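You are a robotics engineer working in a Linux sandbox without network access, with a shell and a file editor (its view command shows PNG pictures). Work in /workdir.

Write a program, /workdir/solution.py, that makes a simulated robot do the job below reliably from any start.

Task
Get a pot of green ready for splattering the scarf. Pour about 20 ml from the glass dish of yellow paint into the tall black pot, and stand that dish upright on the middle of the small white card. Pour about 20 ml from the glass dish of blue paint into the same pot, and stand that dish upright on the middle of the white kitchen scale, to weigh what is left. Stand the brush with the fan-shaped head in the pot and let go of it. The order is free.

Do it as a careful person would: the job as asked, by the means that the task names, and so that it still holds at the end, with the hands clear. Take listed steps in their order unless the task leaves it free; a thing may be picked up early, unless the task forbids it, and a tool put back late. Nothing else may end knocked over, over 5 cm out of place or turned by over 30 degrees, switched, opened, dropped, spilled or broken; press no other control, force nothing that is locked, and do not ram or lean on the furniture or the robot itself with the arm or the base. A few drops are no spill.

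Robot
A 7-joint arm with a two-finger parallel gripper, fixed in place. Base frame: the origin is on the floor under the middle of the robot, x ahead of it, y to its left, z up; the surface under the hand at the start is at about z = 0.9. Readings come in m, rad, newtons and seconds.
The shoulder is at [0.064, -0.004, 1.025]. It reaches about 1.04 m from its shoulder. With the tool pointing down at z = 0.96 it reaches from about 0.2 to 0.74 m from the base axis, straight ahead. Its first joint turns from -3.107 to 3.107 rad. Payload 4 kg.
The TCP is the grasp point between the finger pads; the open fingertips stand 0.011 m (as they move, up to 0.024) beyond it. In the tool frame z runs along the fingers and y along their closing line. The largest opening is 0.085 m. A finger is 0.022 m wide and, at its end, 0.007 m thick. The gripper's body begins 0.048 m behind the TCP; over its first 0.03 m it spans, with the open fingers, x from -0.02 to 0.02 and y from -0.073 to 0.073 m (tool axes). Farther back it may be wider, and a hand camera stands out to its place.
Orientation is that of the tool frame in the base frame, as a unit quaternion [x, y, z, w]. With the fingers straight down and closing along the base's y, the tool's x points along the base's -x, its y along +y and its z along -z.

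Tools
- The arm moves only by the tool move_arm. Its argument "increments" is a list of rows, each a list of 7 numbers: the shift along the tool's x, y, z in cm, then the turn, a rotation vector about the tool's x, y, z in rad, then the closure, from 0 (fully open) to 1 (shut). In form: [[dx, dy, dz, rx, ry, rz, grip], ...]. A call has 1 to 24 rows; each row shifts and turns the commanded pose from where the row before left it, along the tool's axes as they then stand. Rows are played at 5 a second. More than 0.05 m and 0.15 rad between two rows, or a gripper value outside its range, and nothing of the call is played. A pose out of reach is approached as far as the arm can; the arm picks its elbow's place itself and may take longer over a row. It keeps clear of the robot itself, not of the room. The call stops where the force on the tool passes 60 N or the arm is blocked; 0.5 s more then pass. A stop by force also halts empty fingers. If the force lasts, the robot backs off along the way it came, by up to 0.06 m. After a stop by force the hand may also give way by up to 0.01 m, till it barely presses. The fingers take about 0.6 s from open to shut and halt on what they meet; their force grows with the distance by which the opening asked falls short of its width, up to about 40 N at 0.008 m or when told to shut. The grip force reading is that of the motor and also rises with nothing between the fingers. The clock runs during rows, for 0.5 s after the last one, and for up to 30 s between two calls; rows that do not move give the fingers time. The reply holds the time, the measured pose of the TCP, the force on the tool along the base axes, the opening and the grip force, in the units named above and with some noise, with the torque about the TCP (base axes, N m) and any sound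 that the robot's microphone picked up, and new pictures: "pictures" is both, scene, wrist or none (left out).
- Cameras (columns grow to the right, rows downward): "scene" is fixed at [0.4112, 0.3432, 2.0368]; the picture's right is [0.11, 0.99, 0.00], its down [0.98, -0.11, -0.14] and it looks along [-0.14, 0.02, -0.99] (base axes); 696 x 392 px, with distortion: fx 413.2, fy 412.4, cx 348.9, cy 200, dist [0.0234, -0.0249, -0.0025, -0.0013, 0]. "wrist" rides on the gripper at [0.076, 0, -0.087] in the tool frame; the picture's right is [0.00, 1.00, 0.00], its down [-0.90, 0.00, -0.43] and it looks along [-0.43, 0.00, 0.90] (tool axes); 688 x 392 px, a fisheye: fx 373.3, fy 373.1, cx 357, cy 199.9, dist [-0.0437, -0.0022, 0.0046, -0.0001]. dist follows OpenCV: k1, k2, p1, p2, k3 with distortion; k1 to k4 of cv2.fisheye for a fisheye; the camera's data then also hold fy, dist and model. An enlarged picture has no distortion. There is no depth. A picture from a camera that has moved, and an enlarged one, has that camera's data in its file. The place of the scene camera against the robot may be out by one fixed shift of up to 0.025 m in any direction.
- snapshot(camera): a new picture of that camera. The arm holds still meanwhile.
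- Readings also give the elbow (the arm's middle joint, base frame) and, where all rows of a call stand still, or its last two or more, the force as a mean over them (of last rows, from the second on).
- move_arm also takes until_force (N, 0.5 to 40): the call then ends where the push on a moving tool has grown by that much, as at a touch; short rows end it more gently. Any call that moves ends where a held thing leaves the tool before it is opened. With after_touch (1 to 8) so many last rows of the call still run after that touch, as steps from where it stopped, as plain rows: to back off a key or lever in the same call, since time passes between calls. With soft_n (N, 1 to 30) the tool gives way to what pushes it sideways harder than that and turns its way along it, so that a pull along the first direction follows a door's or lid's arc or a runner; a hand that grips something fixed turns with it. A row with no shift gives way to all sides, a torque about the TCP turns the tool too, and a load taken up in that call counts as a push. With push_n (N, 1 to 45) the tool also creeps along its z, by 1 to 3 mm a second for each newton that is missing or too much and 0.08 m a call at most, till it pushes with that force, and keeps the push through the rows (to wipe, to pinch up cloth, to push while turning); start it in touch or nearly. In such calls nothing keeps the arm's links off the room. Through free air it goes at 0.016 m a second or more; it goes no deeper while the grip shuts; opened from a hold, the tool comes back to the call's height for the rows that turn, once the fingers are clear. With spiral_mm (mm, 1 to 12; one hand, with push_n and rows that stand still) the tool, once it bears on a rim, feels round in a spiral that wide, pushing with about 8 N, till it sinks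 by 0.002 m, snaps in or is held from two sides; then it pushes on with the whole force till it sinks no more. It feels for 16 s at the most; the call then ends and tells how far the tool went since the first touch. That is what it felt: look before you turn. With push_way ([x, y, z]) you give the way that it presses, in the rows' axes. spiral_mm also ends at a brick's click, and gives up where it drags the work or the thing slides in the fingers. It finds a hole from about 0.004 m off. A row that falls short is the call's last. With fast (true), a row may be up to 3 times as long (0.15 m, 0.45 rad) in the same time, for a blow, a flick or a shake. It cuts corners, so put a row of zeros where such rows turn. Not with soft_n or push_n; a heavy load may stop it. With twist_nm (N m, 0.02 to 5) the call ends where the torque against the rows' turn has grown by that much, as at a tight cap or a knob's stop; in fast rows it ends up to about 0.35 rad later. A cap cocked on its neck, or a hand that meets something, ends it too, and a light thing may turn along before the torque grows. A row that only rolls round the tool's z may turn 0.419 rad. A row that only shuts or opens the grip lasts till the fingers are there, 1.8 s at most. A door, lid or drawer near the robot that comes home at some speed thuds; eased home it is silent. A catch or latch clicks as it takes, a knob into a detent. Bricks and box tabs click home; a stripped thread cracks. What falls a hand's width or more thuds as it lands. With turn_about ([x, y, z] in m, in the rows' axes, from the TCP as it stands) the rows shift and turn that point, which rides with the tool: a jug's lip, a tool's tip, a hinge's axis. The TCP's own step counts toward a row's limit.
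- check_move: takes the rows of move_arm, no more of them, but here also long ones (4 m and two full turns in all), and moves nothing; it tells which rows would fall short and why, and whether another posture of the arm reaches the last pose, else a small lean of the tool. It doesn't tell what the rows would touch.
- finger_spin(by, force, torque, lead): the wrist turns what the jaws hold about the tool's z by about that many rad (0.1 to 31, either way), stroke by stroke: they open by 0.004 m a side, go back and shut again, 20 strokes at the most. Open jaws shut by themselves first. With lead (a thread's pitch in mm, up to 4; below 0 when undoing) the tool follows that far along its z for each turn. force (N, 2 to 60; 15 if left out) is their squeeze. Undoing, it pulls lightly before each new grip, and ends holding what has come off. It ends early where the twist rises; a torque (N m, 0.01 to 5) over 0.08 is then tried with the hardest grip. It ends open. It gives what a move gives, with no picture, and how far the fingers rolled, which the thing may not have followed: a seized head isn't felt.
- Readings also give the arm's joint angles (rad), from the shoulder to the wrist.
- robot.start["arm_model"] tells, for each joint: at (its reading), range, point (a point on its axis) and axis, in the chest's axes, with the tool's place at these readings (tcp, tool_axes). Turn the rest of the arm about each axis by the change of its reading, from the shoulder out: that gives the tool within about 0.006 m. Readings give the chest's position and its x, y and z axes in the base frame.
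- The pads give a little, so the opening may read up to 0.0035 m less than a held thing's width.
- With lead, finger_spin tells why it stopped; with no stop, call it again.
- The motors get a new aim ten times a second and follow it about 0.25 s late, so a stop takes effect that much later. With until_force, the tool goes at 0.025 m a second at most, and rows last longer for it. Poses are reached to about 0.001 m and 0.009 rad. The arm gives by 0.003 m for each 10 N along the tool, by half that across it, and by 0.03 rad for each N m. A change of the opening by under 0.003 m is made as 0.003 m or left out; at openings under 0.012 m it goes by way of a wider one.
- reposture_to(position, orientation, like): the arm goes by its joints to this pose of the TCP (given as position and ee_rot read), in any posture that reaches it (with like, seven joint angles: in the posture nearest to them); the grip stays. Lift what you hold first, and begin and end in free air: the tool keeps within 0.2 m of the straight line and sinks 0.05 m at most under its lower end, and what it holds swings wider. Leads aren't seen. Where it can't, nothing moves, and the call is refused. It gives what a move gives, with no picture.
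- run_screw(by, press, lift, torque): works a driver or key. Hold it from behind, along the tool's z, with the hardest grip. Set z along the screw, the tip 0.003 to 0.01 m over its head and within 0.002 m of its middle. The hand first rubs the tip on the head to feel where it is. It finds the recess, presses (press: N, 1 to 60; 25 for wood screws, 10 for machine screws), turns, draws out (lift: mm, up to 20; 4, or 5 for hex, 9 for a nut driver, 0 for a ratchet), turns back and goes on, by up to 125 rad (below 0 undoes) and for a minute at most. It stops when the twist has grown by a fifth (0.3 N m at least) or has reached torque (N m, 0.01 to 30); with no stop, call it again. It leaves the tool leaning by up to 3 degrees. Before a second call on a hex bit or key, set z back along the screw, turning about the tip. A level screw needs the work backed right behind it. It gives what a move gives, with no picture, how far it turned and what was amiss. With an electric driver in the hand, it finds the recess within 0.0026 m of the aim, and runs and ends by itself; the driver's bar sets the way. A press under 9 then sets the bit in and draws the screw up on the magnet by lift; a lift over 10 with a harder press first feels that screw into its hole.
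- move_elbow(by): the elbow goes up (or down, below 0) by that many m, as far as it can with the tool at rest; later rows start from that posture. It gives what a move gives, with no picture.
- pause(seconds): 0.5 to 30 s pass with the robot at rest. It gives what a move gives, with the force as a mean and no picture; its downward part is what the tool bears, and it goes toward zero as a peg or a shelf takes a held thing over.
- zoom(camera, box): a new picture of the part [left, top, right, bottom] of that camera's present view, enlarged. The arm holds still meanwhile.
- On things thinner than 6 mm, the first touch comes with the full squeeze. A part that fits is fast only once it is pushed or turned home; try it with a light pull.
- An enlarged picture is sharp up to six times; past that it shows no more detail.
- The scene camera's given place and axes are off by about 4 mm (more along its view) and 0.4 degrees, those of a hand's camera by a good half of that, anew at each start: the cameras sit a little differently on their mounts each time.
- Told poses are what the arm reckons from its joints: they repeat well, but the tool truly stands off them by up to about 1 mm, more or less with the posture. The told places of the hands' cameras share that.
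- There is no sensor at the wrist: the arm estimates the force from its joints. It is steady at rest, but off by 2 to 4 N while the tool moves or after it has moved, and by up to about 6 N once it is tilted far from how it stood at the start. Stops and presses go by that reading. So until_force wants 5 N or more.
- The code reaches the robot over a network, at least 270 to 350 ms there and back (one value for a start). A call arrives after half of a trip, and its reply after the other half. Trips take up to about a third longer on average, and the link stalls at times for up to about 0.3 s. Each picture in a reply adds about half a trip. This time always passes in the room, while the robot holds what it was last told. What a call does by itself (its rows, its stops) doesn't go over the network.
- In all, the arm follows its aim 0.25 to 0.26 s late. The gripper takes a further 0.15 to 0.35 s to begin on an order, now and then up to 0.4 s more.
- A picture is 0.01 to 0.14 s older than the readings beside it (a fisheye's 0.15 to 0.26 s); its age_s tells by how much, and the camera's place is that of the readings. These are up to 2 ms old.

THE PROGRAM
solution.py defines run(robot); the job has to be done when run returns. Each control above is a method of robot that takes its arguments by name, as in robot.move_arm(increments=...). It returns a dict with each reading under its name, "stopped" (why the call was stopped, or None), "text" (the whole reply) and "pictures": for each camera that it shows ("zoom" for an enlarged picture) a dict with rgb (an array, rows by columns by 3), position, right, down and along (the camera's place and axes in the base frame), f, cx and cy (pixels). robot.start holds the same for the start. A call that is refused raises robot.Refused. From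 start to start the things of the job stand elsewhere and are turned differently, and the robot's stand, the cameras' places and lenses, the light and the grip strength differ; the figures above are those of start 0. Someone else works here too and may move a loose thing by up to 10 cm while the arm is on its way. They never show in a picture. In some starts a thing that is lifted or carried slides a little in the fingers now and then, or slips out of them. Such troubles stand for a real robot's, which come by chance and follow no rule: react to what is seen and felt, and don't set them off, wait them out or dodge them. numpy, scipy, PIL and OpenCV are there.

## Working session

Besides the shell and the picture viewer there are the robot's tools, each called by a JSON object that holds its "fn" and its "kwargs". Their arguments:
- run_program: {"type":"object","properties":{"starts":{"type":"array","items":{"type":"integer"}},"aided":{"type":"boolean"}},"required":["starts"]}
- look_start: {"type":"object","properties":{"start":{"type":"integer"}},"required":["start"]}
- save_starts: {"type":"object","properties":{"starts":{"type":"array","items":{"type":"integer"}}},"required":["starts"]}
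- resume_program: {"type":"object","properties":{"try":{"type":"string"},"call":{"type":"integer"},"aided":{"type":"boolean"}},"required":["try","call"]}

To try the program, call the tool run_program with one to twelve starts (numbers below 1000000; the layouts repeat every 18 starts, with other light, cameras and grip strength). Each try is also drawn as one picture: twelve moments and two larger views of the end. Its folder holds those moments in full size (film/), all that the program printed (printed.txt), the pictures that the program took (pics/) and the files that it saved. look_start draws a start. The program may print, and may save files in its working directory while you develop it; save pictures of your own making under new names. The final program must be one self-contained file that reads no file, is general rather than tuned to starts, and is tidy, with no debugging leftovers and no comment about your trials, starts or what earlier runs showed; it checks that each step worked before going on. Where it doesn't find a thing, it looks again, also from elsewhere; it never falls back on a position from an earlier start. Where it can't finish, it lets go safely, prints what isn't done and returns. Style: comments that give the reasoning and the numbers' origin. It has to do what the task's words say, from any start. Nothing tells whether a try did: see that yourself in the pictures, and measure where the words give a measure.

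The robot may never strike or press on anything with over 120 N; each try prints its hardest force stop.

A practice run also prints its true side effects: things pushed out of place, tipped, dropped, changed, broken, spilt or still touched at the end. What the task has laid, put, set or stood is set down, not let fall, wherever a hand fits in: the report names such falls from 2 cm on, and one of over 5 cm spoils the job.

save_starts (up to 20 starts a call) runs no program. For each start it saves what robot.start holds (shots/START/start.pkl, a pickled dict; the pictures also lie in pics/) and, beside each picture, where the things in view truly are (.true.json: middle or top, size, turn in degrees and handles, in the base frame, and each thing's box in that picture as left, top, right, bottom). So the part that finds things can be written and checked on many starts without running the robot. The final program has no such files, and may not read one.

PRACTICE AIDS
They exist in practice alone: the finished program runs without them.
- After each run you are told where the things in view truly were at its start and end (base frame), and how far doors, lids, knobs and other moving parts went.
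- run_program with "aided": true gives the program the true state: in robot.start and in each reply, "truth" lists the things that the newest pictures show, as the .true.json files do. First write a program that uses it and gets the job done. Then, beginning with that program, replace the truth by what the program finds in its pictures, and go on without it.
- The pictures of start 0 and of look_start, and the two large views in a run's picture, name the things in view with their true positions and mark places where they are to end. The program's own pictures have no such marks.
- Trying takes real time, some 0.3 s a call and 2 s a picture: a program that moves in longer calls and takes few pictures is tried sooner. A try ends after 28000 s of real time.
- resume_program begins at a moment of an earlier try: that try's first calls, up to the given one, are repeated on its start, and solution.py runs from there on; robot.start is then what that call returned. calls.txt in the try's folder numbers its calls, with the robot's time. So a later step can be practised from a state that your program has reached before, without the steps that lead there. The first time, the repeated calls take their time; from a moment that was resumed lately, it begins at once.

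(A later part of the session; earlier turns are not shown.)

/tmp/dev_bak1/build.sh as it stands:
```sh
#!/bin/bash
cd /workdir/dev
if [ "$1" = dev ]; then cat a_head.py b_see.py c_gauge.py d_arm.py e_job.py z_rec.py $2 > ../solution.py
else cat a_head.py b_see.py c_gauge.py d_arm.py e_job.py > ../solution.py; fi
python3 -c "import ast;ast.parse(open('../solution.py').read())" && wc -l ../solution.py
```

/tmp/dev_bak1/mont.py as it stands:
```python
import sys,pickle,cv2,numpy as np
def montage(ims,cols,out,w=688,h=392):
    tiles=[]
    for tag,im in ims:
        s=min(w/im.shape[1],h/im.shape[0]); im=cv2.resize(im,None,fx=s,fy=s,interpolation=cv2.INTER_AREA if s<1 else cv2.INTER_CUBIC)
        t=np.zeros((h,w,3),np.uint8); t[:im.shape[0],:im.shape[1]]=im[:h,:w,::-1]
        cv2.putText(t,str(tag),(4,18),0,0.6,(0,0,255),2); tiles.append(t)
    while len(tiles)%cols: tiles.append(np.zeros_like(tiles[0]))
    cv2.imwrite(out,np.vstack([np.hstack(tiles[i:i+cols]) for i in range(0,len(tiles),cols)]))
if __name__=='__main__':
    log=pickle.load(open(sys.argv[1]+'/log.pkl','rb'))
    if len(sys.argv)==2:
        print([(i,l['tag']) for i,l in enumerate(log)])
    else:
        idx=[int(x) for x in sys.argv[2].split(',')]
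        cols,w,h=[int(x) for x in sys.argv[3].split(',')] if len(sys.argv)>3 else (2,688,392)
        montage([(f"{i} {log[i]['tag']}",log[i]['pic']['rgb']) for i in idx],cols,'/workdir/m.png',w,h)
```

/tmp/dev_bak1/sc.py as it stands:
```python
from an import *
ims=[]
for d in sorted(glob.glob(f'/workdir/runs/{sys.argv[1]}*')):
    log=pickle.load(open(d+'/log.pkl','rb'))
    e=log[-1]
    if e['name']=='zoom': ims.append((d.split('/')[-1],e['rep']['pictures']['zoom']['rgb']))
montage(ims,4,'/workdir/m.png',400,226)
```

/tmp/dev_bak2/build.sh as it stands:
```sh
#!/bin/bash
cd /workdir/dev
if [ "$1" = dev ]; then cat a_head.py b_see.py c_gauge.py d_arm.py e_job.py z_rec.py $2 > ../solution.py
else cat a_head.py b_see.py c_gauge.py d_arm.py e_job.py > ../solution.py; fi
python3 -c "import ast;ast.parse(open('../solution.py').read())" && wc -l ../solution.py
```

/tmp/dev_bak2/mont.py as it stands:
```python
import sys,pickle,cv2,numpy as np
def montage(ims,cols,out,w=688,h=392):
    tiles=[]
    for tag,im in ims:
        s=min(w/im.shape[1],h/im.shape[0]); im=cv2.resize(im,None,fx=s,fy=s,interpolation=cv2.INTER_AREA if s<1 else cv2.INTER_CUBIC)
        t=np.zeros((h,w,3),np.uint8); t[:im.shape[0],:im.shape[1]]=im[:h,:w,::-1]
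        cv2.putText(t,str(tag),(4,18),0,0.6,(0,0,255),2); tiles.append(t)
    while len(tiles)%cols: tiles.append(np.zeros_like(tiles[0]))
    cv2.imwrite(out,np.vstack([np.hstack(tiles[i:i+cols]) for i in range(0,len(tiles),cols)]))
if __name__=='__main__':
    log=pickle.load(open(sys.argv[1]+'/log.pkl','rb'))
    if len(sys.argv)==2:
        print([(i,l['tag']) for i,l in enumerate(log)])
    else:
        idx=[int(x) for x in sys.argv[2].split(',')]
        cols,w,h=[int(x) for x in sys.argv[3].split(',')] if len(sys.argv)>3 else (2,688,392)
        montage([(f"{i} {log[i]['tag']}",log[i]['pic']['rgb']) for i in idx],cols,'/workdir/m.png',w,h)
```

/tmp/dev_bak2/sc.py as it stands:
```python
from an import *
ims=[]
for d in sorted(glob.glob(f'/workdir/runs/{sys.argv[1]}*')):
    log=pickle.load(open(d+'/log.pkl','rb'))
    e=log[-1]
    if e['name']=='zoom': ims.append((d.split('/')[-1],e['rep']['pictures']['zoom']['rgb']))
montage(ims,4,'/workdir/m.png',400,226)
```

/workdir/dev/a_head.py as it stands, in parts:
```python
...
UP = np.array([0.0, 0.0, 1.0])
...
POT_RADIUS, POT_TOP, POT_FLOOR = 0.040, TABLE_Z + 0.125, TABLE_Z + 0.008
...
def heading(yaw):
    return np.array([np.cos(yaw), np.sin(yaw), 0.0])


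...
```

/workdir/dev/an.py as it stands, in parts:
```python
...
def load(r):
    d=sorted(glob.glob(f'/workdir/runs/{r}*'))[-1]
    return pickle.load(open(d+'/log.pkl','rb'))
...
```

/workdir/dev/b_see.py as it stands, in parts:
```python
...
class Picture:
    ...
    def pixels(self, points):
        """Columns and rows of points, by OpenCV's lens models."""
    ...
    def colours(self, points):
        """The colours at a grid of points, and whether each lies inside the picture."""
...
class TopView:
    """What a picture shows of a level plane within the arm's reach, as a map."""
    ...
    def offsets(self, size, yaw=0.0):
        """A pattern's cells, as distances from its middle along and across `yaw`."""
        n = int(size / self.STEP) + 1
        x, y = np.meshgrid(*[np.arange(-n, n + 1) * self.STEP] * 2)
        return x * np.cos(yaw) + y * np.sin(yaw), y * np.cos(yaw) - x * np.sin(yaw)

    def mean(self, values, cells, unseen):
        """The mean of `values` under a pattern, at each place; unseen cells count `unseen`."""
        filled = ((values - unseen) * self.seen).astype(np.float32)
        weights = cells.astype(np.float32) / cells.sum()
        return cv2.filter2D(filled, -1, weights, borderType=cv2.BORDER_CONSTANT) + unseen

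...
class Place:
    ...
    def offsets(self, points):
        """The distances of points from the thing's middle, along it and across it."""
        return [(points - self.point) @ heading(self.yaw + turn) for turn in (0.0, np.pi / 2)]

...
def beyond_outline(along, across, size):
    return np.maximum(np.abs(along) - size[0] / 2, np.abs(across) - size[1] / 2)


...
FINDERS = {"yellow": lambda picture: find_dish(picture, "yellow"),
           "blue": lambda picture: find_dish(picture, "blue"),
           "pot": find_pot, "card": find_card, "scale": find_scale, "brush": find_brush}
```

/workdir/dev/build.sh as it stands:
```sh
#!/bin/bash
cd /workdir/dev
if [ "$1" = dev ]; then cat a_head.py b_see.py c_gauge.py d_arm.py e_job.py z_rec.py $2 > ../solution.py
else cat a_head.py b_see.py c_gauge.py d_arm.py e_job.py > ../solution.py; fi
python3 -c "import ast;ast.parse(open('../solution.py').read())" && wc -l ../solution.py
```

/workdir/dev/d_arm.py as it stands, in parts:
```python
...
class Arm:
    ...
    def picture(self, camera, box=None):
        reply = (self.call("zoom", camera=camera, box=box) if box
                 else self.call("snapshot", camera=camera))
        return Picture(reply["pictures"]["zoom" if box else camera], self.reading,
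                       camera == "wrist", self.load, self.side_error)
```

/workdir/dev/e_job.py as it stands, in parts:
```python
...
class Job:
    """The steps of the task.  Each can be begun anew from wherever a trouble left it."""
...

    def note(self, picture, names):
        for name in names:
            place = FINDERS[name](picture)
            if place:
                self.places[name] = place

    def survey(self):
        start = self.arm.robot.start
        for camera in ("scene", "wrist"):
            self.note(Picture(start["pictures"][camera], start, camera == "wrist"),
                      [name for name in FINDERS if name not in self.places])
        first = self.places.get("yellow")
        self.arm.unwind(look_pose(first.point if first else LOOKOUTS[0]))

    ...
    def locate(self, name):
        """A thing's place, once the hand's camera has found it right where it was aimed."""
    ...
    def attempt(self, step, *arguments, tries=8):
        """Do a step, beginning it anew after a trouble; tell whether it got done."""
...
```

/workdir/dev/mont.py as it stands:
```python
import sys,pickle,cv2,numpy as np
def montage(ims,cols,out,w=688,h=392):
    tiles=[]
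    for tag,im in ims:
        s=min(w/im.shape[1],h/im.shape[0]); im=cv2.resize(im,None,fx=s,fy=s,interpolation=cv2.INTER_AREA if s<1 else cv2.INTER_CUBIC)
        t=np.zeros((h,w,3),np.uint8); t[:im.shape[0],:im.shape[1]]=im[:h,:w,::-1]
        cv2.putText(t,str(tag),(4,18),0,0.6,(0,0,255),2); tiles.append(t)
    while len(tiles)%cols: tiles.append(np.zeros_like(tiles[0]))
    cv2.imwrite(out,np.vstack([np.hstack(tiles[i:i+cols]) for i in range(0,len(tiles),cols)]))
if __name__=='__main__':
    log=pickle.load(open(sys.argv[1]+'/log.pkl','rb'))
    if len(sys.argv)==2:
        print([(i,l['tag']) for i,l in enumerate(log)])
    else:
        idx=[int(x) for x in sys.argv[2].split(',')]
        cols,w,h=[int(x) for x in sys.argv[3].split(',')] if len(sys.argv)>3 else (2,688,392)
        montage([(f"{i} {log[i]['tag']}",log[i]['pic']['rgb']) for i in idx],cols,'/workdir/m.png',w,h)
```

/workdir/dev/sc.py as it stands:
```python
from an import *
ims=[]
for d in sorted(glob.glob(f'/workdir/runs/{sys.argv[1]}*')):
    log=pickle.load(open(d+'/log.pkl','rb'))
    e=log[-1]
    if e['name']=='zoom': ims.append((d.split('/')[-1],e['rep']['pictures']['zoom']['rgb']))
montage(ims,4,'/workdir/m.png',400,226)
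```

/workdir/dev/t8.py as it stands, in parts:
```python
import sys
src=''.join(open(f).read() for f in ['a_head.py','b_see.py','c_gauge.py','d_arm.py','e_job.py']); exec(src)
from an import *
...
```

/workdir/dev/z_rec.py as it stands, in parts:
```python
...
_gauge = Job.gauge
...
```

```bash
cd /workdir/dev; python3 sc.py 016; python3 an.py 016_start19 calls 44 80; python3 an.py 016_start54018 calls 66 86;  python3 an.py 016_start1012 calls 44 66
```

```text
 44 move_arm  t102.0 [0.2609 0.3406 1.1712] y  60 l 19.5 op0.0851 g 0.1 Fz 0.4 pick_dish>locate>go_and_look>move
 45 reposture t103.6 [0.2597 0.3398 1.1701] y  60 l 19.7 op0.0851 g 0.1 Fz 1.1 pick_dish>locate>go_and_look>unwind
 46 snapshot  pick_dish>locate>go_and_look>picture
 47 check_mov pick_dish>dish_pose>roomiest>can_follow
 48 move_arm  t106.9 [0.3137 0.4358 1.0902] y  60 l 19.9 op0.0851 g 0.0 Fz 0.4 pick_dish>move
 49 move_arm  t109.1 [0.3161 0.4353 0.9629] y  60 l 20.3 op0.0851 g 0.0 Fz 1.2 pick_dish>move
 50 snapshot  pick_dish>confirm>picture
 51 move_arm  t111.0 [0.314  0.4328 0.9633] y  60 l 20.0 op0.0851 g 0.1 Fz 0.8 pick_dish>move
 52 move_arm  t114.0 [0.3138 0.432  0.9303] y  60 l 20.1 op0.0851 g 0.1 Fz 1.4 pick_dish>feel
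 53 zoom      pick_dish>_g>gauge>picture
 54 move_arm  t116.8 [0.3143 0.4318 0.9306] y  60 l 20.1 op0.0685 g35.7 Fz 1.0 pick_dish>grasp>fingers
 55 move_arm  t121.8 [0.3138 0.4332 1.0893] y  60 l 19.9 op0.0685 g35.8 Fz-1.5 pick_dish>move
 56 zoom      pour>check_grip>_g>gauge>picture
 57 move_arm  t123.8 [0.3134 0.4331 1.1707] y  60 l 19.8 op0.0685 g35.9 Fz-1.4 pour>check_grip>put_back>move
 58 move_arm  t125.2 [0.3154 0.4322 1.089 ] y  60 l 19.7 op0.0685 g36.0 Fz-0.8 pour>check_grip>put_back>set_down>move
 59 move_arm  t127.2 [0.3132 0.4336 0.9773] y  60 l 20.0 op0.0685 g36.1 Fz-0.8 pour>check_grip>put_back>set_down>move
 60 move_arm  t131.0 [0.3143 0.433  0.9549] y  60 l 19.8 op0.0685 g35.9 Fz 0.2 pour>check_grip>put_back>set_down>feel
 61 move_arm  t133.9 [0.3141 0.4331 0.9476] y  60 l 20.0 op0.0685 g35.6 Fz 1.4 pour>check_grip>put_back>set_down>feel STOP stopped in row 10: the force on the tool
 62 move_arm  t135.8 [0.3142 0.4333 0.9476] y  61 l 19.8 op0.0685 g35.9 Fz 1.4 pour>check_grip>put_back>set_down>feel STOP stopped in row 5: the force on the tool 
 63 move_arm  t137.6 [0.3139 0.4335 0.9473] y  60 l 19.6 op0.0851 g 0.1 Fz 1.2 pour>check_grip>put_back>set_down>fingers
 64 move_arm  t139.6 [0.3145 0.4328 1.0906] y  60 l 19.7 op0.0851 g 0.1 Fz-0.6 pour>check_grip>put_back>move
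 65 check_mov can_follow
 66 move_arm  t141.3 [0.3146 0.4329 1.0901] y  60 l 19.6 op0.0851 g 0.0 Fz-0.6 move
 67 move_arm  t143.3 [0.2571 0.3312 1.17  ] y  60 l 20.2 op0.0851 g 0.0 Fz 0.2 pick_dish>locate>go_and_look>move
 68 snapshot  pick_dish>locate>go_and_look>picture
 69 check_mov pick_dish>dish_pose>roomiest>can_follow
 70 move_arm  t146.9 [0.3127 0.4382 1.0891] y  60 l 19.7 op0.0851 g 0.0 Fz 2.0 pick_dish>move
 71 move_arm  t149.1 [0.3136 0.4384 0.9631] y  60 l 20.0 op0.0851 g 0.2 Fz 1.1 pick_dish>move
 72 snapshot  pick_dish>confirm>picture
 73 move_arm  t151.0 [0.3134 0.4341 0.9635] y  61 l 19.9 op0.0851 g 0.1 Fz 1.4 pick_dish>move
 74 move_arm  t154.0 [0.314  0.4347 0.9295] y  60 l 20.1 op0.0851 g 0.1 Fz 1.4 pick_dish>feel
 75 zoom      pick_dish>_g>gauge>picture
 76 move_arm  t156.9 [0.3139 0.4349 0.93  ] y  60 l 20.2 op0.0678 g35.4 Fz 0.4 pick_dish>grasp>fingers
 77 move_arm  t160.3 [0.3137 0.4346 1.0471] y  60 l 20.3 op0.0442 g 2.7 Fz-0.7 pick_dish>move STOP stopped in row 14: the held thing left t
 78 check_mov can_follow
 79 move_arm  t162.1 [0.3132 0.434  1.0909] y  60 l 20.3 op0.0000 g29.6 Fz 0.8 move
 80 move_arm  t164.3 [0.3132 0.4342 1.0904] y  60 l 20.4 op0.0851 g 0.1 Fz 0.8 fingers
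 66 pause     t157.0 [0.3423 0.4173 1.0701] y 149 l 20.2 op0.0668 g18.4 Fz-0.6 pour>wait
 67 zoom      pour>_g>gauge>picture
 68 move_arm  t162.7 [0.0766 0.4851 1.171 ] y  89 l 20.2 op0.0665 g18.6 Fz-1.8 stand_dish>middle_of>locate>go_and_look>move
 69 snapshot  stand_dish>middle_of>locate>go_and_look>picture
 70 zoom      stand_dish>_g>gauge>picture
 71 check_mov stand_dish>dish_pose>roomiest>can_follow
 72 move_arm  t167.1 [0.0893 0.6136 1.0897] y  88 l 19.6 op0.0665 g18.1 Fz 0.0 stand_dish>set_down>move
 73 move_arm  t169.2 [0.0899 0.6125 0.9798] y  88 l 19.6 op0.0660 g17.8 Fz-0.1 stand_dish>set_down>move
 74 snapshot  stand_dish>set_down>picture
 75 move_arm  t173.6 [0.0901 0.6129 0.9572] y  88 l 19.5 op0.0660 g18.3 Fz 0.1 stand_dish>set_down>feel
 76 move_arm  t176.7 [0.0903 0.6137 0.9484] y  87 l 19.5 op0.0660 g18.0 Fz 0.8 stand_dish>set_down>feel STOP stopped in row 11: the force on the tool
 77 move_arm  t178.9 [0.0897 0.6126 0.9476] y  87 l 19.9 op0.0660 g18.7 Fz 0.9 stand_dish>set_down>feel STOP stopped in row 7: the force on the tool 
 78 move_arm  t180.8 [0.0895 0.6121 0.9476] y  87 l 19.9 op0.0852 g 0.0 Fz 1.0 stand_dish>set_down>fingers
 79 zoom      stand_dish>_g>gauge>picture
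 80 move_arm  t183.4 [0.0893 0.6135 1.0908] y  88 l 19.3 op0.0852 g 0.0 Fz 0.9 stand_dish>move
 81 move_arm  t185.5 [0.0742 0.4859 1.1692] y  89 l 20.4 op0.0852 g 0.0 Fz 1.9 middle_of>locate>go_and_look>move
 82 snapshot  middle_of>locate>go_and_look>picture
 83 snapshot  picture
 84 move_arm  t191.5 [0.2385 0.1649 1.1718] y  43 l 20.0 op0.0852 g 0.1 Fz 1.1 pick_brush>locate>go_and_look>move
 85 snapshot  pick_brush>locate>go_and_look>picture
 86 check_mov pick_brush>roomiest>can_follow
 44 move_arm  t101.4 [0.4784 0.1473 1.1699] y  20 l 19.9 op0.0851 g 0.2 Fz 1.4 pick_dish>locate>go_and_look>move
 45 snapshot  pick_dish>locate>go_and_look>picture
 46 check_mov pick_dish>dish_pose>roomiest>can_follow
 47 move_arm  t104.7 [0.5829 0.1821 1.0903] y  19 l 20.1 op0.0851 g 0.0 Fz-0.4 pick_dish>move
 48 move_arm  t106.9 [0.5837 0.1822 0.9632] y  19 l 20.2 op0.0851 g 0.0 Fz 0.7 pick_dish>move
 49 snapshot  pick_dish>confirm>picture
 50 move_arm  t108.8 [0.5805 0.1824 0.9632] y  20 l 19.6 op0.0851 g 0.0 Fz-1.2 pick_dish>move
 51 move_arm  t111.9 [0.5806 0.1826 0.9303] y  20 l 20.1 op0.0851 g 0.0 Fz 0.6 pick_dish>feel
 52 zoom      pick_dish>_g>gauge>picture
 53 move_arm  t114.2 [0.5809 0.1828 0.9309] y  19 l 20.2 op0.0680 g29.1 Fz 1.5 pick_dish>grasp>fingers
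 54 move_arm  t117.9 [0.5802 0.1826 1.0391] y  20 l 20.2 op0.0148 g 2.4 Fz 2.4 pick_dish>move STOP stopped in row 14: the held thing left t
 55 check_mov can_follow
 56 move_arm  t119.8 [0.5799 0.1824 1.0905] y  19 l 20.2 op0.0000 g23.3 Fz-0.4 move
 57 move_arm  t122.0 [0.58   0.1824 1.0901] y  19 l 20.2 op0.0851 g 0.0 Fz-0.5 fingers
 58 move_arm  t123.9 [0.4761 0.1457 1.1698] y  19 l 20.3 op0.0851 g 0.1 Fz-0.8 pick_dish>locate>go_and_look>move
 59 snapshot  pick_dish>locate>go_and_look>picture
 60 check_mov pick_dish>dish_pose>roomiest>can_follow
 61 move_arm  t127.4 [0.5803 0.185  1.0892] y  20 l 19.5 op0.0851 g 0.1 Fz 2.1 pick_dish>move
 62 move_arm  t129.6 [0.581  0.1849 0.9629] y  20 l 19.9 op0.0851 g 0.0 Fz 1.3 pick_dish>move
 63 snapshot  pick_dish>confirm>picture
 64 move_arm  t131.6 [0.5779 0.1837 0.9633] y  19 l 20.0 op0.0851 g 0.0 Fz 0.6 pick_dish>move
 65 move_arm  t134.6 [0.5777 0.1841 0.9293] y  20 l 20.2 op0.0851 g 0.1 Fz-0.7 pick_dish>feel
 66 zoom      pick_dish>_g>gauge>picture
```

View /workdir/m.png

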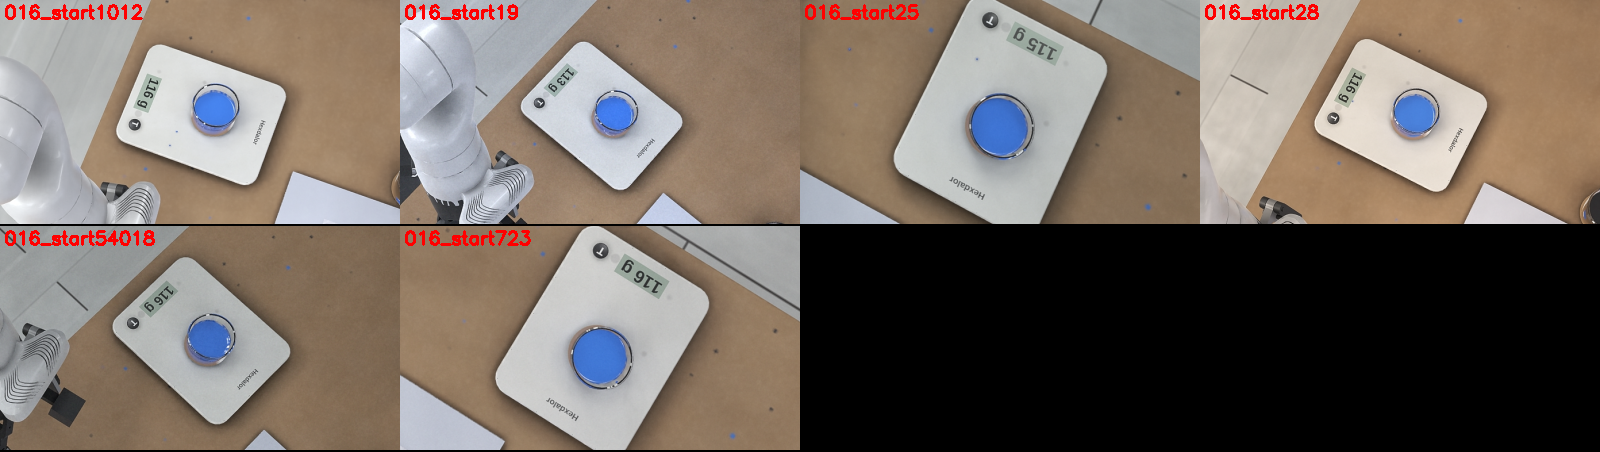

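View /workdir/runs/016_start19/film.png

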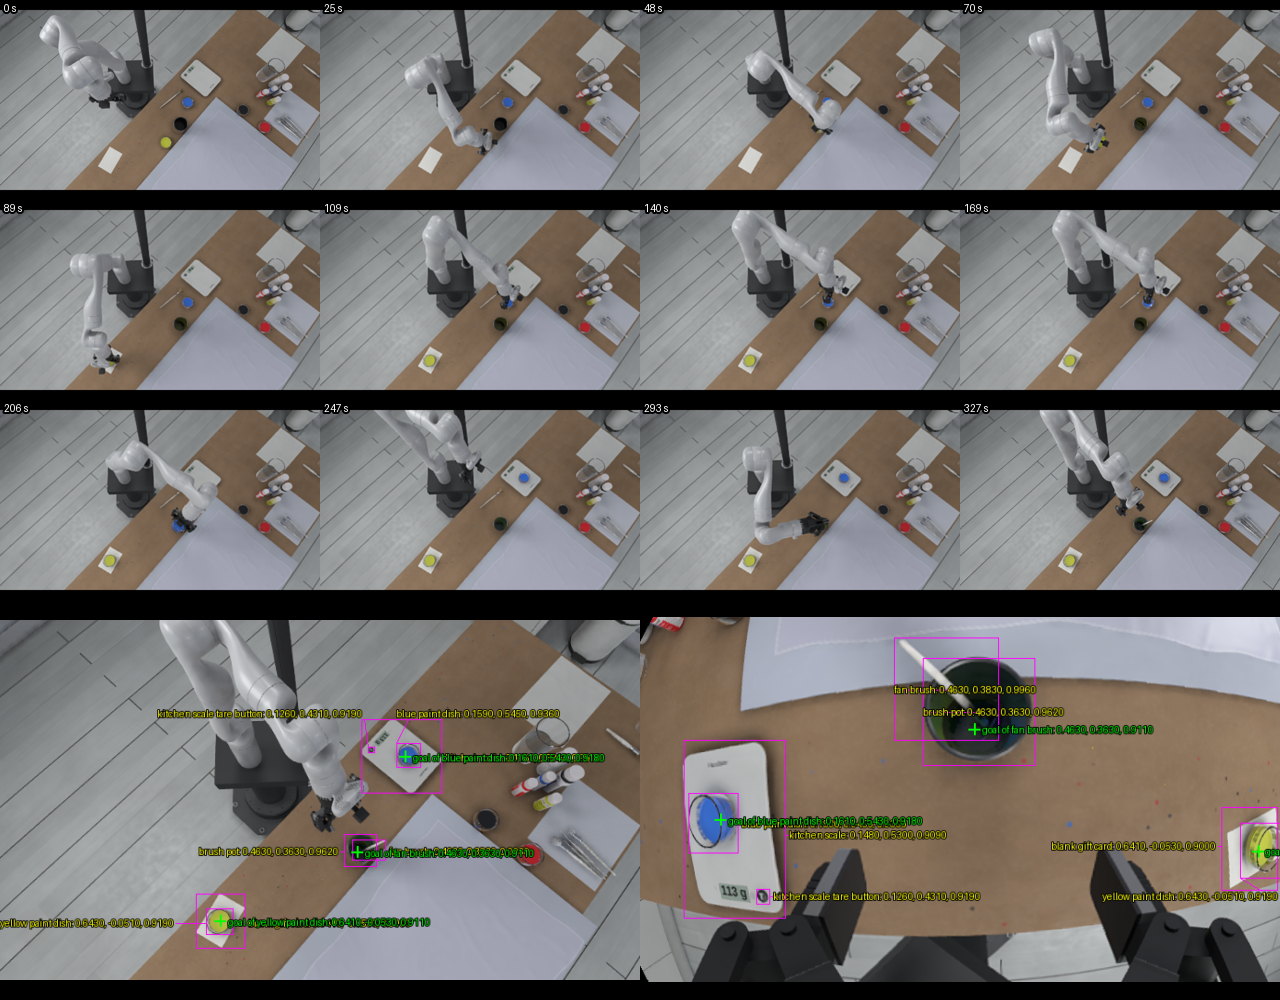

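```bash
cd /workdir/dev; cat > z_x5.py <<'E'

def _run(robot):
    job = Job(robot)
    job.survey()
    colour = "blue" if robot.start["pictures"]["scene"]["position"][0] * 1e4 % 2 < 5 and COL == "blue" else "yellow"
    def weigh():
        sc = job.locate("scale")
        p = job.arm.picture("wrist")
        u, v = p.pixels(sc.point - 0.085 * heading(sc.yaw))
        job.arm.picture("wrist", [int(max(u - 80, 0)), int(max(v - 60, 0)), int(min(u + 80, 688)), int(min(v + 60, 392))])
    job.dosed.add(colour)
    job.attempt(job.use_dish, colour, "scale"); weigh()
    for _ in range(2):
        job.dosed.clear(); job.full.clear(); job.tilts.clear()
        job.attempt(job.use_dish, colour, "scale"); weigh()
        print('full', job.full, 'tilt', np.degrees(job.tilts.get(colour, 0)))
E
echo 'COL="blue"' > z_c.py; ./build.sh dev "z_c.py z_x5.py"
```

```text
1174 ../solution.py
```

{"fn": "run_program", "kwargs": {"starts": [54018,723,28], "aided": true}}

```text
start 54018: the program ran to its end; ended at 399 s after 208 calls; force stops 0; side effects: none; picture: runs/017_start54018/film.png
truly, at the start (base frame, m): yellow paint dish middle [0.492, 0.355, 0.918], turned -130.0 degrees; brush pot middle [0.321, 0.43, 0.962], turned 74.0 degrees; blank gift card middle [0.552, 0.095, 0.9], turned -148.0 degrees; blue paint dish middle [0.266, 0.525, 0.918], turned 41.0 degrees; kitchen scale pan top [0.09, 0.614, 0.918], turned -45.0 degrees; fan brush middle [0.325, 0.243, 0.904], turned -59.0 degrees
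truly, at the end (base frame, m): yellow paint dish middle [0.492, 0.355, 0.918], turned -130.0 degrees; brush pot middle [0.321, 0.43, 0.962], turned 74.0 degrees; blank gift card middle [0.552, 0.095, 0.9], turned -148.0 degrees; blue paint dish middle [0.089, 0.613, 0.936], turned 104.0 degrees; kitchen scale pan top [0.09, 0.614, 0.918], turned -45.0 degrees; fan brush middle [0.325, 0.243, 0.904], turned -59.0 degrees; kitchen scale tare button middle [0.056, 0.501, 0.919], slid to -0.0 (shut 0.0, open 0.002); kitchen scale middle [0.078, 0.601, 0.909], turned -45.0 degrees
truly, parts that move: kitchen scale tare button slides from 0 (shut) to 2 (open) mm: -0 at the start, -0 to -0 on the way, -0 at the end
  gauge t=27 pick_dish blue rim [ 1.3  0.  -3.4] lean 20.1 depth 12.0
  gauge t=41 stand_dish blue rim [-0.2  0.  -5. ] lean 20.0 depth 12.0
  gauge t=58 stand_dish blue rim [-0.1  0.  -5.1] lean 20.1 depth 11.9
Poured -0 ml of blue; the dish stands 1 mm from the middle of the scale.
  gauge t=80 pick_dish blue rim [ 5.8 -0.  -2. ] lean 20.1 depth 11.8
Trouble: the dish has slipped out of the fingers.
  gauge t=103 pick_dish blue rim [ 5.6  0.  -1.6] lean 19.7 depth 12.1
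  gauge t=111 check_grip blue rim [ 6.3  0.  -2.5] lean 21.3 depth 11.8
  gauge t=121 check_grip blue rim [ 6.4  0.  -4.1] lean 17.7 depth 13.3
  gauge t=144 pour blue rim [ 6.1  0.  -2.9] lean 20.3 depth 19.8
  gauge t=149 stand_dish blue rim [ 6.1  0.  -2.6] lean 20.5 depth 20.7
  gauge t=166 stand_dish blue rim [ 6.4  0.  -3.6] lean 20.4 depth 20.7
Poured 24 ml of blue; the dish stands 0 mm from the middle of the scale.
full {'blue': 0.01210000000000002} tilt 37.095761722847776
  gauge t=189 pick_dish blue rim [ 4.8  0.  -2.8] lean 20.0 depth 20.7
  gauge t=196 check_grip blue rim [ 4.9  0.  -3.2] lean 20.4 depth 20.8
  gauge t=207 check_grip blue rim [ 5.9  0.  -2.9] lean 20.5 depth 21.0
  gauge t=239 pour blue rim [ 5.8  0.  -3.6] lean 20.4 depth None
  gauge t=243 stand_dish blue rim [ 5.2  0.  -3.6] lean 20.4 depth None
  gauge t=261 stand_dish blue rim [ 5.  0. -4.] lean 20.4 depth None
Trouble: the blue dish is not on the middle of the scale.
Trouble: blue is not to be found.
full {'blue': 0.020700000000000045} tilt 68.99441714342261

start 723: the program ran to its end; ended at 276 s after 155 calls; force stops 0; side effects: none; picture: runs/017_start723/film.png
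truly, at the start (base frame, m): yellow paint dish middle [0.468, 0.296, 0.918], turned 55.0 degrees; brush pot middle [0.382, 0.413, 0.962], turned -163.0 degrees; blank gift card middle [0.588, 0.062, 0.9], turned -173.0 degrees; blue paint dish middle [0.237, 0.533, 0.918], turned 152.0 degrees; kitchen scale pan top [0.09, 0.614, 0.918], turned -45.0 degrees; fan brush middle [0.371, 0.23, 0.904], turned 138.0 degrees
truly, at the end (base frame, m): yellow paint dish middle [0.468, 0.296, 0.918], turned 55.0 degrees; brush pot middle [0.382, 0.413, 0.962], turned -163.0 degrees; blank gift card middle [0.588, 0.062, 0.9], turned -173.0 degrees; blue paint dish middle [0.088, 0.614, 0.936], turned 163.0 degrees; kitchen scale pan top [0.09, 0.614, 0.918], turned -45.0 degrees; fan brush middle [0.371, 0.23, 0.904], turned 138.0 degrees; kitchen scale tare button middle [0.056, 0.501, 0.919], slid to -0.0 (shut 0.0, open 0.002); kitchen scale middle [0.078, 0.601, 0.909], turned -45.0 degrees
truly, parts that move: kitchen scale tare button slides from 0 (shut) to 2 (open) mm: -0 at the start, -0 to -0 on the way, -0 at the end
  gauge t=24 pick_dish blue rim [ 2.7  0.  -7.1] lean 20.3 depth 12.1
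Trouble: the dish has slipped out of the fingers.
  gauge t=46 pick_dish blue rim [ 3.6  0.  -5.4] lean 20.0 depth 11.2
Trouble: the dish has slipped out of the fingers.
  gauge t=69 pick_dish blue rim [ 2.5  0.  -6.8] lean 19.8 depth 11.1
  gauge t=78 stand_dish blue rim [ 3.7 -0.  -8.4] lean 17.0 depth 12.5
  gauge t=95 stand_dish blue rim [ 3.8 -0.  -8.9] lean 17.2 depth 11.1
Poured -3 ml of blue; the dish stands 1 mm from the middle of the scale.
  gauge t=118 pick_dish blue rim [ 8.6 -0.  -5.6] lean 20.0 depth 10.8
  gauge t=125 check_grip blue rim [ 8.2 -0.  -3.3] lean 21.1 depth 10.4
  gauge t=135 check_grip blue rim [ 7.3 -0.  -2.6] lean 19.6 depth 11.7
  gauge t=156 pour blue rim [ 8.3 -0.  -2.8] lean 19.8 depth 16.7
  gauge t=161 stand_dish blue rim [ 7.3 -0.  -2.8] lean 19.9 depth 16.9
  gauge t=178 stand_dish blue rim [ 7.  -0.  -3.4] lean 19.5 depth 17.4
Poured 19 ml of blue; the dish stands 2 mm from the middle of the scale.
full {'blue': 0.010800000000000018} tilt 34.54766926106571
  gauge t=199 pick_dish blue rim [ 6.2  0.  -6. ] lean 19.6 depth 17.4
  gauge t=206 check_grip blue rim [ 5.6 -0.  -3.9] lean 19.7 depth 17.3
  gauge t=216 check_grip blue rim [ 7.3 -0.  -7.9] lean 20.3 depth 16.9
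  gauge t=243 pour blue rim [ 8.  -0.  -8.6] lean 20.0 depth 25.4
  gauge t=248 stand_dish blue rim [ 6.7 -0.  -8.8] lean 19.9 depth 23.1
  gauge t=265 stand_dish blue rim [ 7.1 -0.  -9.5] lean 20.0 depth 25.7
Poured 24 ml of blue; the dish stands 3 mm from the middle of the scale.
full {'blue': 0.017400000000000033} tilt 52.01396538379151

start 28: the program ran to its end; ended at 241 s after 127 calls; force stops 0; side effects: none; picture: runs/017_start28/film.png
truly, at the start (base frame, m): yellow paint dish middle [0.472, 0.249, 0.918], turned -154.0 degrees; brush pot middle [0.36, 0.338, 0.962], turned 142.0 degrees; blank gift card middle [0.501, 0.103, 0.9], turned -151.0 degrees; blue paint dish middle [0.206, 0.429, 0.918], turned -121.0 degrees; kitchen scale pan top [0.09, 0.543, 0.918], turned -45.0 degrees; fan brush middle [0.313, 0.227, 0.904], turned -36.0 degrees; kitchen scale tare button middle [0.056, 0.431, 0.919], slid to -0.0 (shut 0.0, open 0.002); kitchen scale middle [0.078, 0.53, 0.909], turned -45.0 degrees
truly, at the end (base frame, m): yellow paint dish middle [0.472, 0.249, 0.918], turned -154.0 degrees; brush pot middle [0.36, 0.338, 0.962], turned 142.0 degrees; blank gift card middle [0.501, 0.103, 0.9], turned -151.0 degrees; blue paint dish middle [0.091, 0.544, 0.936], turned -114.0 degrees; kitchen scale pan top [0.09, 0.543, 0.918], turned -45.0 degrees; fan brush middle [0.313, 0.227, 0.904], turned -36.0 degrees; kitchen scale tare button middle [0.056, 0.431, 0.919], slid to -0.0 (shut 0.0, open 0.002); kitchen scale middle [0.078, 0.53, 0.909], turned -45.0 degrees
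truly, parts that move: kitchen scale tare button slides from 0 (shut) to 2 (open) mm: -0 at the start, -0 to -0 on the way, -0 at the end
  gauge t=23 pick_dish blue rim [ 1.7  0.  -4.9] lean 19.9 depth 12.2
  gauge t=34 stand_dish blue rim [ 1.3  0.  -4.9] lean 19.7 depth 12.3
  gauge t=50 stand_dish blue rim [ 1.9  0.  -5.1] lean 19.7 depth 12.1
Poured -0 ml of blue; the dish stands 2 mm from the middle of the scale.
  gauge t=77 pick_dish blue rim [ 7.9  0.  -3. ] lean 20.1 depth 12.1
  gauge t=84 check_grip blue rim [ 8.1  0.  -2.3] lean 21.2 depth 11.7
  gauge t=94 check_grip blue rim [ 6.5  0.  -3.6] lean 19.1 depth 13.0
  gauge t=117 pour blue rim [ 7.1  0.  -3.2] lean 20.7 depth 18.8
  gauge t=121 stand_dish blue rim [ 7.3  0.  -2.8] lean 20.7 depth 19.0
  gauge t=138 stand_dish blue rim [ 7.9  0.  -3. ] lean 20.8 depth 19.2
Poured 20 ml of blue; the dish stands 2 mm from the middle of the scale.
full {'blue': 0.01210000000000002} tilt 37.095761722847776
  gauge t=159 pick_dish blue rim [ 5.9 -0.  -3.3] lean 20.0 depth 19.3
  gauge t=167 check_grip blue rim [ 6.4  0.  -2.6] lean 20.4 depth 19.4
  gauge t=177 check_grip blue rim [ 5.7  0.  -2.8] lean 20.5 depth 19.6
  gauge t=207 pour blue rim [ 5.4  0.  -3.4] lean 20.4 depth None
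  gauge t=211 stand_dish blue rim [ 6.1  0.  -2.8] lean 20.4 depth None
  gauge t=229 stand_dish blue rim [ 6.4  0.  -3.3] lean 20.4 depth None
Poured all that it could of blue; the dish stands 7 mm from the middle of the scale.
full {'blue': 0.01930000000000004} tilt 60.54783633850476
```

```bash
cd /workdir/dev; python3 - <<'E'
from an import *
ims=[]
for r in ['017_start54018','017_start723','017_start28']:
    log=load(r)
    for i,e in enumerate(log):
        if e['name']=='zoom' and 'weigh' in e['at']: ims.append((r[4:]+' %d'%i,e['rep']['pictures']['zoom']['rgb']))
montage(ims,3,'/workdir/m.png',400,300)
E
python3 an.py 017_start54018 calls 20 70
```

```text
 20 move_arm  t 51.2 [0.0899 0.6128 0.9566] y  87 l 20.0 op0.0676 g20.7 Fz-0.6 use_dish>stand_dish>set_down>feel B[0.09, 0.613, 0.944]/1
 21 move_arm  t 54.1 [0.0908 0.6143 0.9489] y  87 l 19.9 op0.0676 g21.0 Fz 1.0 use_dish>stand_dish>set_down>feel STOP stopped in row 10: the force on the tool B[0.091, 0.615, 0.936]/0
 22 move_arm  t 56.4 [0.0911 0.6142 0.9489] y  88 l 20.1 op0.0676 g20.7 Fz 0.6 use_dish>stand_dish>set_down>feel STOP stopped in row 7: the force on the tool 
 23 move_arm  t 58.2 [0.0911 0.6141 0.9489] y  88 l 20.1 op0.0848 g 0.0 Fz 0.4 use_dish>stand_dish>set_down>fingers B[0.091, 0.614, 0.936]/0
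 24 zoom      use_dish>stand_dish>_g>gauge>picture
 25 move_arm  t 60.8 [0.0895 0.6132 1.0896] y  88 l 19.7 op0.0848 g 0.1 Fz 0.7 use_dish>stand_dish>move
 26 move_arm  t 63.0 [0.0751 0.487  1.1702] y  89 l 20.0 op0.0848 g 0.1 Fz 0.7 use_dish>middle_of>locate>go_and_look>move
 27 snapshot  use_dish>middle_of>locate>go_and_look>picture
 28 snapshot  use_dish>picture
 29 move_arm  t 66.1 [0.0749 0.4874 1.1702] y  89 l 20.0 op0.0848 g 0.0 Fz 0.7 weigh>locate>go_and_look>move
 30 snapshot  weigh>locate>go_and_look>picture
 31 snapshot  weigh>picture
 32 zoom      weigh>picture
 33 move_arm  t 69.9 [0.0871 0.5057 1.1695] y  88 l 20.0 op0.0848 g 0.1 Fz 0.4 use_dish>pick_dish>locate>go_and_look>move
 34 snapshot  use_dish>pick_dish>locate>go_and_look>picture
 35 check_mov use_dish>pick_dish>dish_pose>roomiest>can_follow
 36 move_arm  t 73.4 [0.0907 0.6163 1.0894] y  87 l 20.0 op0.0848 g 0.1 Fz 0.2 use_dish>pick_dish>move
 37 move_arm  t 75.4 [0.0898 0.6156 0.9814] y  88 l 19.8 op0.0848 g 0.1 Fz 1.6 use_dish>pick_dish>move
 38 snapshot  use_dish>pick_dish>confirm>picture
 39 move_arm  t 77.4 [0.0939 0.6067 0.9811] y  87 l 20.3 op0.0848 g 0.0 Fz 0.0 use_dish>pick_dish>move
 40 move_arm  t 80.4 [0.0931 0.6075 0.9482] y  88 l 20.1 op0.0848 g 0.1 Fz 1.1 use_dish>pick_dish>feel
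 41 zoom      use_dish>pick_dish>_g>gauge>picture
 42 move_arm  t 83.3 [0.0932 0.6075 0.948 ] y  88 l 19.8 op0.0672 g20.5 Fz-0.4 use_dish>pick_dish>grasp>fingers B[0.093, 0.614, 0.936]/0
 43 move_arm  t 86.8 [0.0929 0.6075 1.0554] y  88 l 20.0 op0.0173 g 0.1 Fz-0.2 use_dish>pick_dish>move STOP stopped in row 13: the held thing left t B[0.1, 0.605, 0.936]/0
 44 check_mov back_off>can_follow
 45 move_arm  t 88.6 [0.0923 0.6071 1.0904] y  88 l 20.0 op0.0000 g15.6 Fz 0.1 back_off>move
 46 move_arm  t 90.9 [0.0928 0.6072 1.0904] y  88 l 20.0 op0.0848 g 0.0 Fz 0.1 back_off>fingers
 47 move_arm  t 92.9 [0.0884 0.4959 1.1694] y  87 l 20.0 op0.0848 g 0.0 Fz 1.2 use_dish>pick_dish>locate>go_and_look>move
 48 snapshot  use_dish>pick_dish>locate>go_and_look>picture
 49 check_mov use_dish>pick_dish>dish_pose>roomiest>can_follow
 50 move_arm  t 96.3 [0.0979 0.6085 1.0898] y  87 l 19.8 op0.0848 g 0.0 Fz 1.0 use_dish>pick_dish>move
 51 move_arm  t 98.3 [0.0993 0.6084 0.9811] y  87 l 20.2 op0.0848 g 0.0 Fz 0.7 use_dish>pick_dish>move
 52 snapshot  use_dish>pick_dish>confirm>picture
 53 move_arm  t100.3 [0.0991 0.5995 0.9814] y  86 l 20.3 op0.0848 g 0.0 Fz 0.1 use_dish>pick_dish>move
 54 move_arm  t103.4 [0.1007 0.5983 0.9485] y  87 l 19.7 op0.0848 g 0.0 Fz 0.6 use_dish>pick_dish>feel
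 55 zoom      use_dish>pick_dish>_g>gauge>picture
 56 move_arm  t106.3 [0.1005 0.5985 0.9489] y  87 l 19.8 op0.0668 g21.2 Fz 3.3 use_dish>pick_dish>grasp>fingers B[0.101, 0.605, 0.936]/0
 57 move_arm  t111.0 [0.1004 0.5994 1.0891] y  87 l 19.9 op0.0668 g20.6 Fz-2.1 use_dish>pick_dish>move B[0.1, 0.606, 1.076]/0
 58 zoom      use_dish>pour>check_grip>_g>gauge>picture B[0.101, 0.606, 1.076]/0
 59 move_arm  t115.0 [0.2712 0.3522 1.1698] y  59 l 20.0 op0.0668 g20.7 Fz-0.2 use_dish>pour>locate>go_and_look>move B[0.274, 0.358, 1.157]/0
 60 snapshot  use_dish>pour>locate>go_and_look>picture
 61 check_mov use_dish>pour>can_follow
 62 move_arm  t121.0 [0.3496 0.4103 1.07  ] y 149 l 21.1 op0.0668 g20.6 Fz-0.1 use_dish>pour>move B[0.344, 0.414, 1.058]/1
 63 zoom      use_dish>pour>check_grip>_g>gauge>picture
 64 snapshot  use_dish>pour>confirm>picture
 65 move_arm  t123.8 [0.3498 0.4137 1.0696] y 149 l 17.9 op0.0668 g20.8 Fz-0.6 use_dish>pour>move B[0.344, 0.417, 1.057]/2
 66 move_arm  t129.5 [0.3462 0.4159 1.0944] y 149 l-19.3 op0.0668 g20.2 Fz 0.5 use_dish>pour>move B[0.348, 0.414, 1.08]/39
 67 pause     t135.3 [0.3461 0.416  1.0944] y 149 l-19.3 op0.0668 g20.5 Fz 0.6 use_dish>pour>wait
 68 move_arm  t140.2 [0.3497 0.4138 1.0686] y 149 l 17.8 op0.0668 g20.6 Fz-0.6 use_dish>pour>move B[0.344, 0.417, 1.056]/2
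 69 pause     t144.1 [0.3497 0.4138 1.0686] y 149 l 17.8 op0.0668 g21.0 Fz-0.6 use_dish>pour>wait
 70 zoom      use_dish>pour>_g>gauge>picture
```

View /workdir/m.png

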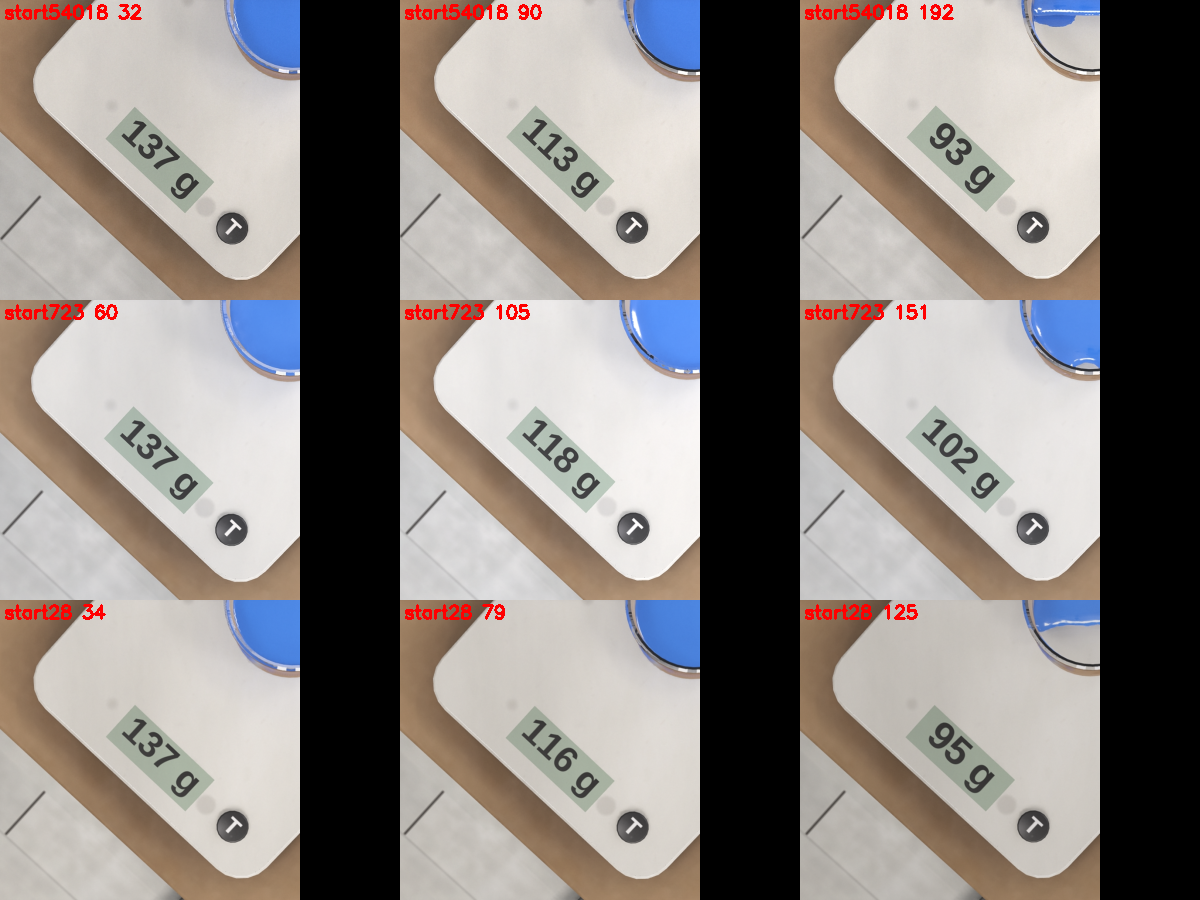

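```bash
cd /workdir/dev; cat t11.py; cat > z_score.py <<'E'

# ---- development only: print the margins of the checks
_SC = []
def _wrapf(name):
    f = FINDERS[name]
    def g(picture):
        p = f(picture)
        caller = traceback.extract_stack()[-2].name
        if caller in ('locate', 'confirm'):
            _SC.append('%s%s:%s' % (name[:2], caller[0].upper(), '%.2f' % p.score if p else 'NONE'))
        return p
    FINDERS[name] = g
for _n in list(FINDERS): _wrapf(_n)
_o = outline_in_place
def outline_in_place(picture, place, size):
    view = TopView(picture, place.point[2])
    beyond = beyond_outline(*place.offsets(view.points), size)
    inner, outer = (view.white[(np.abs(beyond - gap) < 0.004) & (view.seen > 0)] for gap in (-0.010, 0.010))
    _SC.append('outl:%.2f(%d,%d)' % (inner.mean() - outer.mean(), inner.size, outer.size))
    return _o(picture, place, size)
_w = wall_hides_handle
def wall_hides_handle(picture, pot):
    facing = np.arctan2(*(picture.eye - pot.point)[1::-1])
    wall = np.array([[pot.point + POT_RADIUS * heading(facing + angle) - down * UP
                      for angle in np.linspace(-0.5, 0.5, 41)] for down in (0.008, 0.012, 0.016)])
    _SC.append('wall:%.0f/%.0f' % (np.percentile(picture.colours(wall)[0].mean(-1), 95), np.median(picture.rgb)))
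    return _w(picture, pot)
_h = handle_in_mouth
def handle_in_mouth(picture, pot):
    view = TopView(picture, POT_TOP)
    mouth = np.linalg.norm(view.points - pot.point, axis=-1) < POT_RADIUS - 0.008
    _SC.append('mouth:%d' % np.sum(view.bright[mouth][:, 2] > 0.9))
    return _h(picture, pot)
_fr = fit_rim
_SUP = []
def fit_rim(picture, guess, free_pitch=False):
    r = _fr(picture, guess, free_pitch); _SUP.append(r[0]); return r
_G = []
def _g(self, colour):
    _SUP.clear()
    d = _gauge(self, colour)
    _G.append('%s%s s%d x%.0f z%.0f l%.1f d%s' % (colour[0], traceback.extract_stack()[-2].name[:2], max(_SUP), self.rim[0] * 1000, self.rim[2] * 1000, np.degrees(self.level_lean), d and round(d * 1000, 1)))
    return d
Job.gauge = _g
_run2 = run
def run(robot):
    try:
        _run2(robot)
    finally:
        open('margins.txt', 'w').write(' '.join(_SC) + '\n' + ' | '.join(_G) + '\n')
E
python3 - <<'E'
s=open('e_job.py').read()
s=s.replace('''    def note(self, picture, names):
        for name in names:
            place = FINDERS[name](picture)
''','''    def note(self, picture, names):
        for name in names:
            place = FINDERS[name](picture)
''')
E
sed -n 60,125p e_job.py
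```

```text
from t8 import *
def pics(run,pred):
    log=load(run); se=side_error(Picture(log[0]['rep']['pictures']['wrist'],log[0]['rep'],True)); last=log[0]['rep']; T={}
    for i,e in enumerate(log):
        if 'elbow' in e['rep']: last=e['rep']
        for t in e['rep'].get('truth') or []: T[t['name']]=t
        if e['name']=='snapshot' and e['kw']['camera']=='wrist' and pred(log,i,e):
            ld='dish' if last['opening']>0.06 and last['opening']<0.075 else 'brush' if last['opening']<0.012 else None
            yield i,e,Picture(e['rep']['pictures']['wrist'],last,True,ld,se),dict(T)
if __name__=='__main__':
    ims=[]
    _tb=trace_brush
    import t8
    def tb(p,b):
        print('   coarse score %.2f'%b.score,b.point,np.degrees(b.yaw)); return _tb(p,b)
    t8.trace_brush=tb
    for run in sys.argv[1:]:
        for i,e,p,T in pics(run,lambda log,i,e:'pick_brush' in e['at'] and '_f:' not in e['at']):
            b=find_brush(p); t=T['fan brush']
            print(run,i,e['at'].split('>')[-2],b and (round(b.score,2),np.round((b.point-t['centre'])*1000),round(np.degrees(b.yaw))),t['centre'])
            ims.append((i,e['rep']['pictures']['wrist']['rgb']))
    montage(ims,3,'/workdir/m.png',640,365)
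        self.full = {}            # a dish's paint depth before any was poured
        self.tilts = {}           # how far a dish has been tilted over the pot
        self.dosed, self.doubted = set(), set()
        self.taken_from = None    # the pose in which the present load was gripped
        self.rim = None           # a held dish's rim in the tool frame,
        self.level_lean = LEAN    # the lean at which it is level,
        self.eye_error = 0.0      # and by how much the camera sees it too high
        self.head = None          # a held brush's head in the tool frame

    # Finding things

    def note(self, picture, names):
        for name in names:
            place = FINDERS[name](picture)
            if place:
                self.places[name] = place

    def survey(self):
        start = self.arm.robot.start
        for camera in ("scene", "wrist"):
            self.note(Picture(start["pictures"][camera], start, camera == "wrist"),
                      [name for name in FINDERS if name not in self.places])
        first = self.places.get("yellow")
        self.arm.unwind(look_pose(first.point if first else LOOKOUTS[0]))

    def hints(self, name):
        """Where a thing was last seen, where the scene camera has it, and then a search."""
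        yield self.places.pop(name, None)
        yield FINDERS[name](self.arm.picture("scene"))
        for lookout in LOOKOUTS:
            yield (FINDERS[name](self.arm.go_and_look(look_pose(lookout)))
                   or FINDERS[name](self.arm.picture("scene")))

    def locate(self, name):
        """A thing's place, once the hand's camera has found it right where it was aimed."""
        for count, place in enumerate(self.hints(name)):
            for _ in range(3):
                if place is None:
                    break
                aim = place.point
                picture = self.arm.go_and_look(look_pose(aim, turn=(0.0, 0.5, -0.5)[count % 3]))
                place = FINDERS[name](picture)
                if place and apart(place.point, aim) < 0.04:
                    self.note(picture, [other for other in OUTLINES if other != name and (
                        other not in self.places or apart(self.places[other].point, aim) < 0.3)])
                    self.places[name] = place
                    return place
        raise Lost(f"{name} is not to be found")

    def confirm(self, name):
        """A last look from where the hand is, in case the thing was moved while it came."""
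        before, place = self.places[name], FINDERS[name](self.arm.picture("wrist"))
        if place is None:
            raise Trouble(f"{name} is no longer where it was")
        self.places[name] = place
        if apart(place.point, before.point) > 0.015 or abs(wrap(place.yaw - before.yaw)) > 0.15:
            raise Trouble(f"{name} has been moved")
        return place

    def doubt(self, name):
        """A close view shows only part of a thing, so it sends the hand back just once."""
        if name not in self.doubted:
            self.doubted.add(name)
            raise Trouble(f"{name} seems to have been moved")

    def floor_under(self, point):
```

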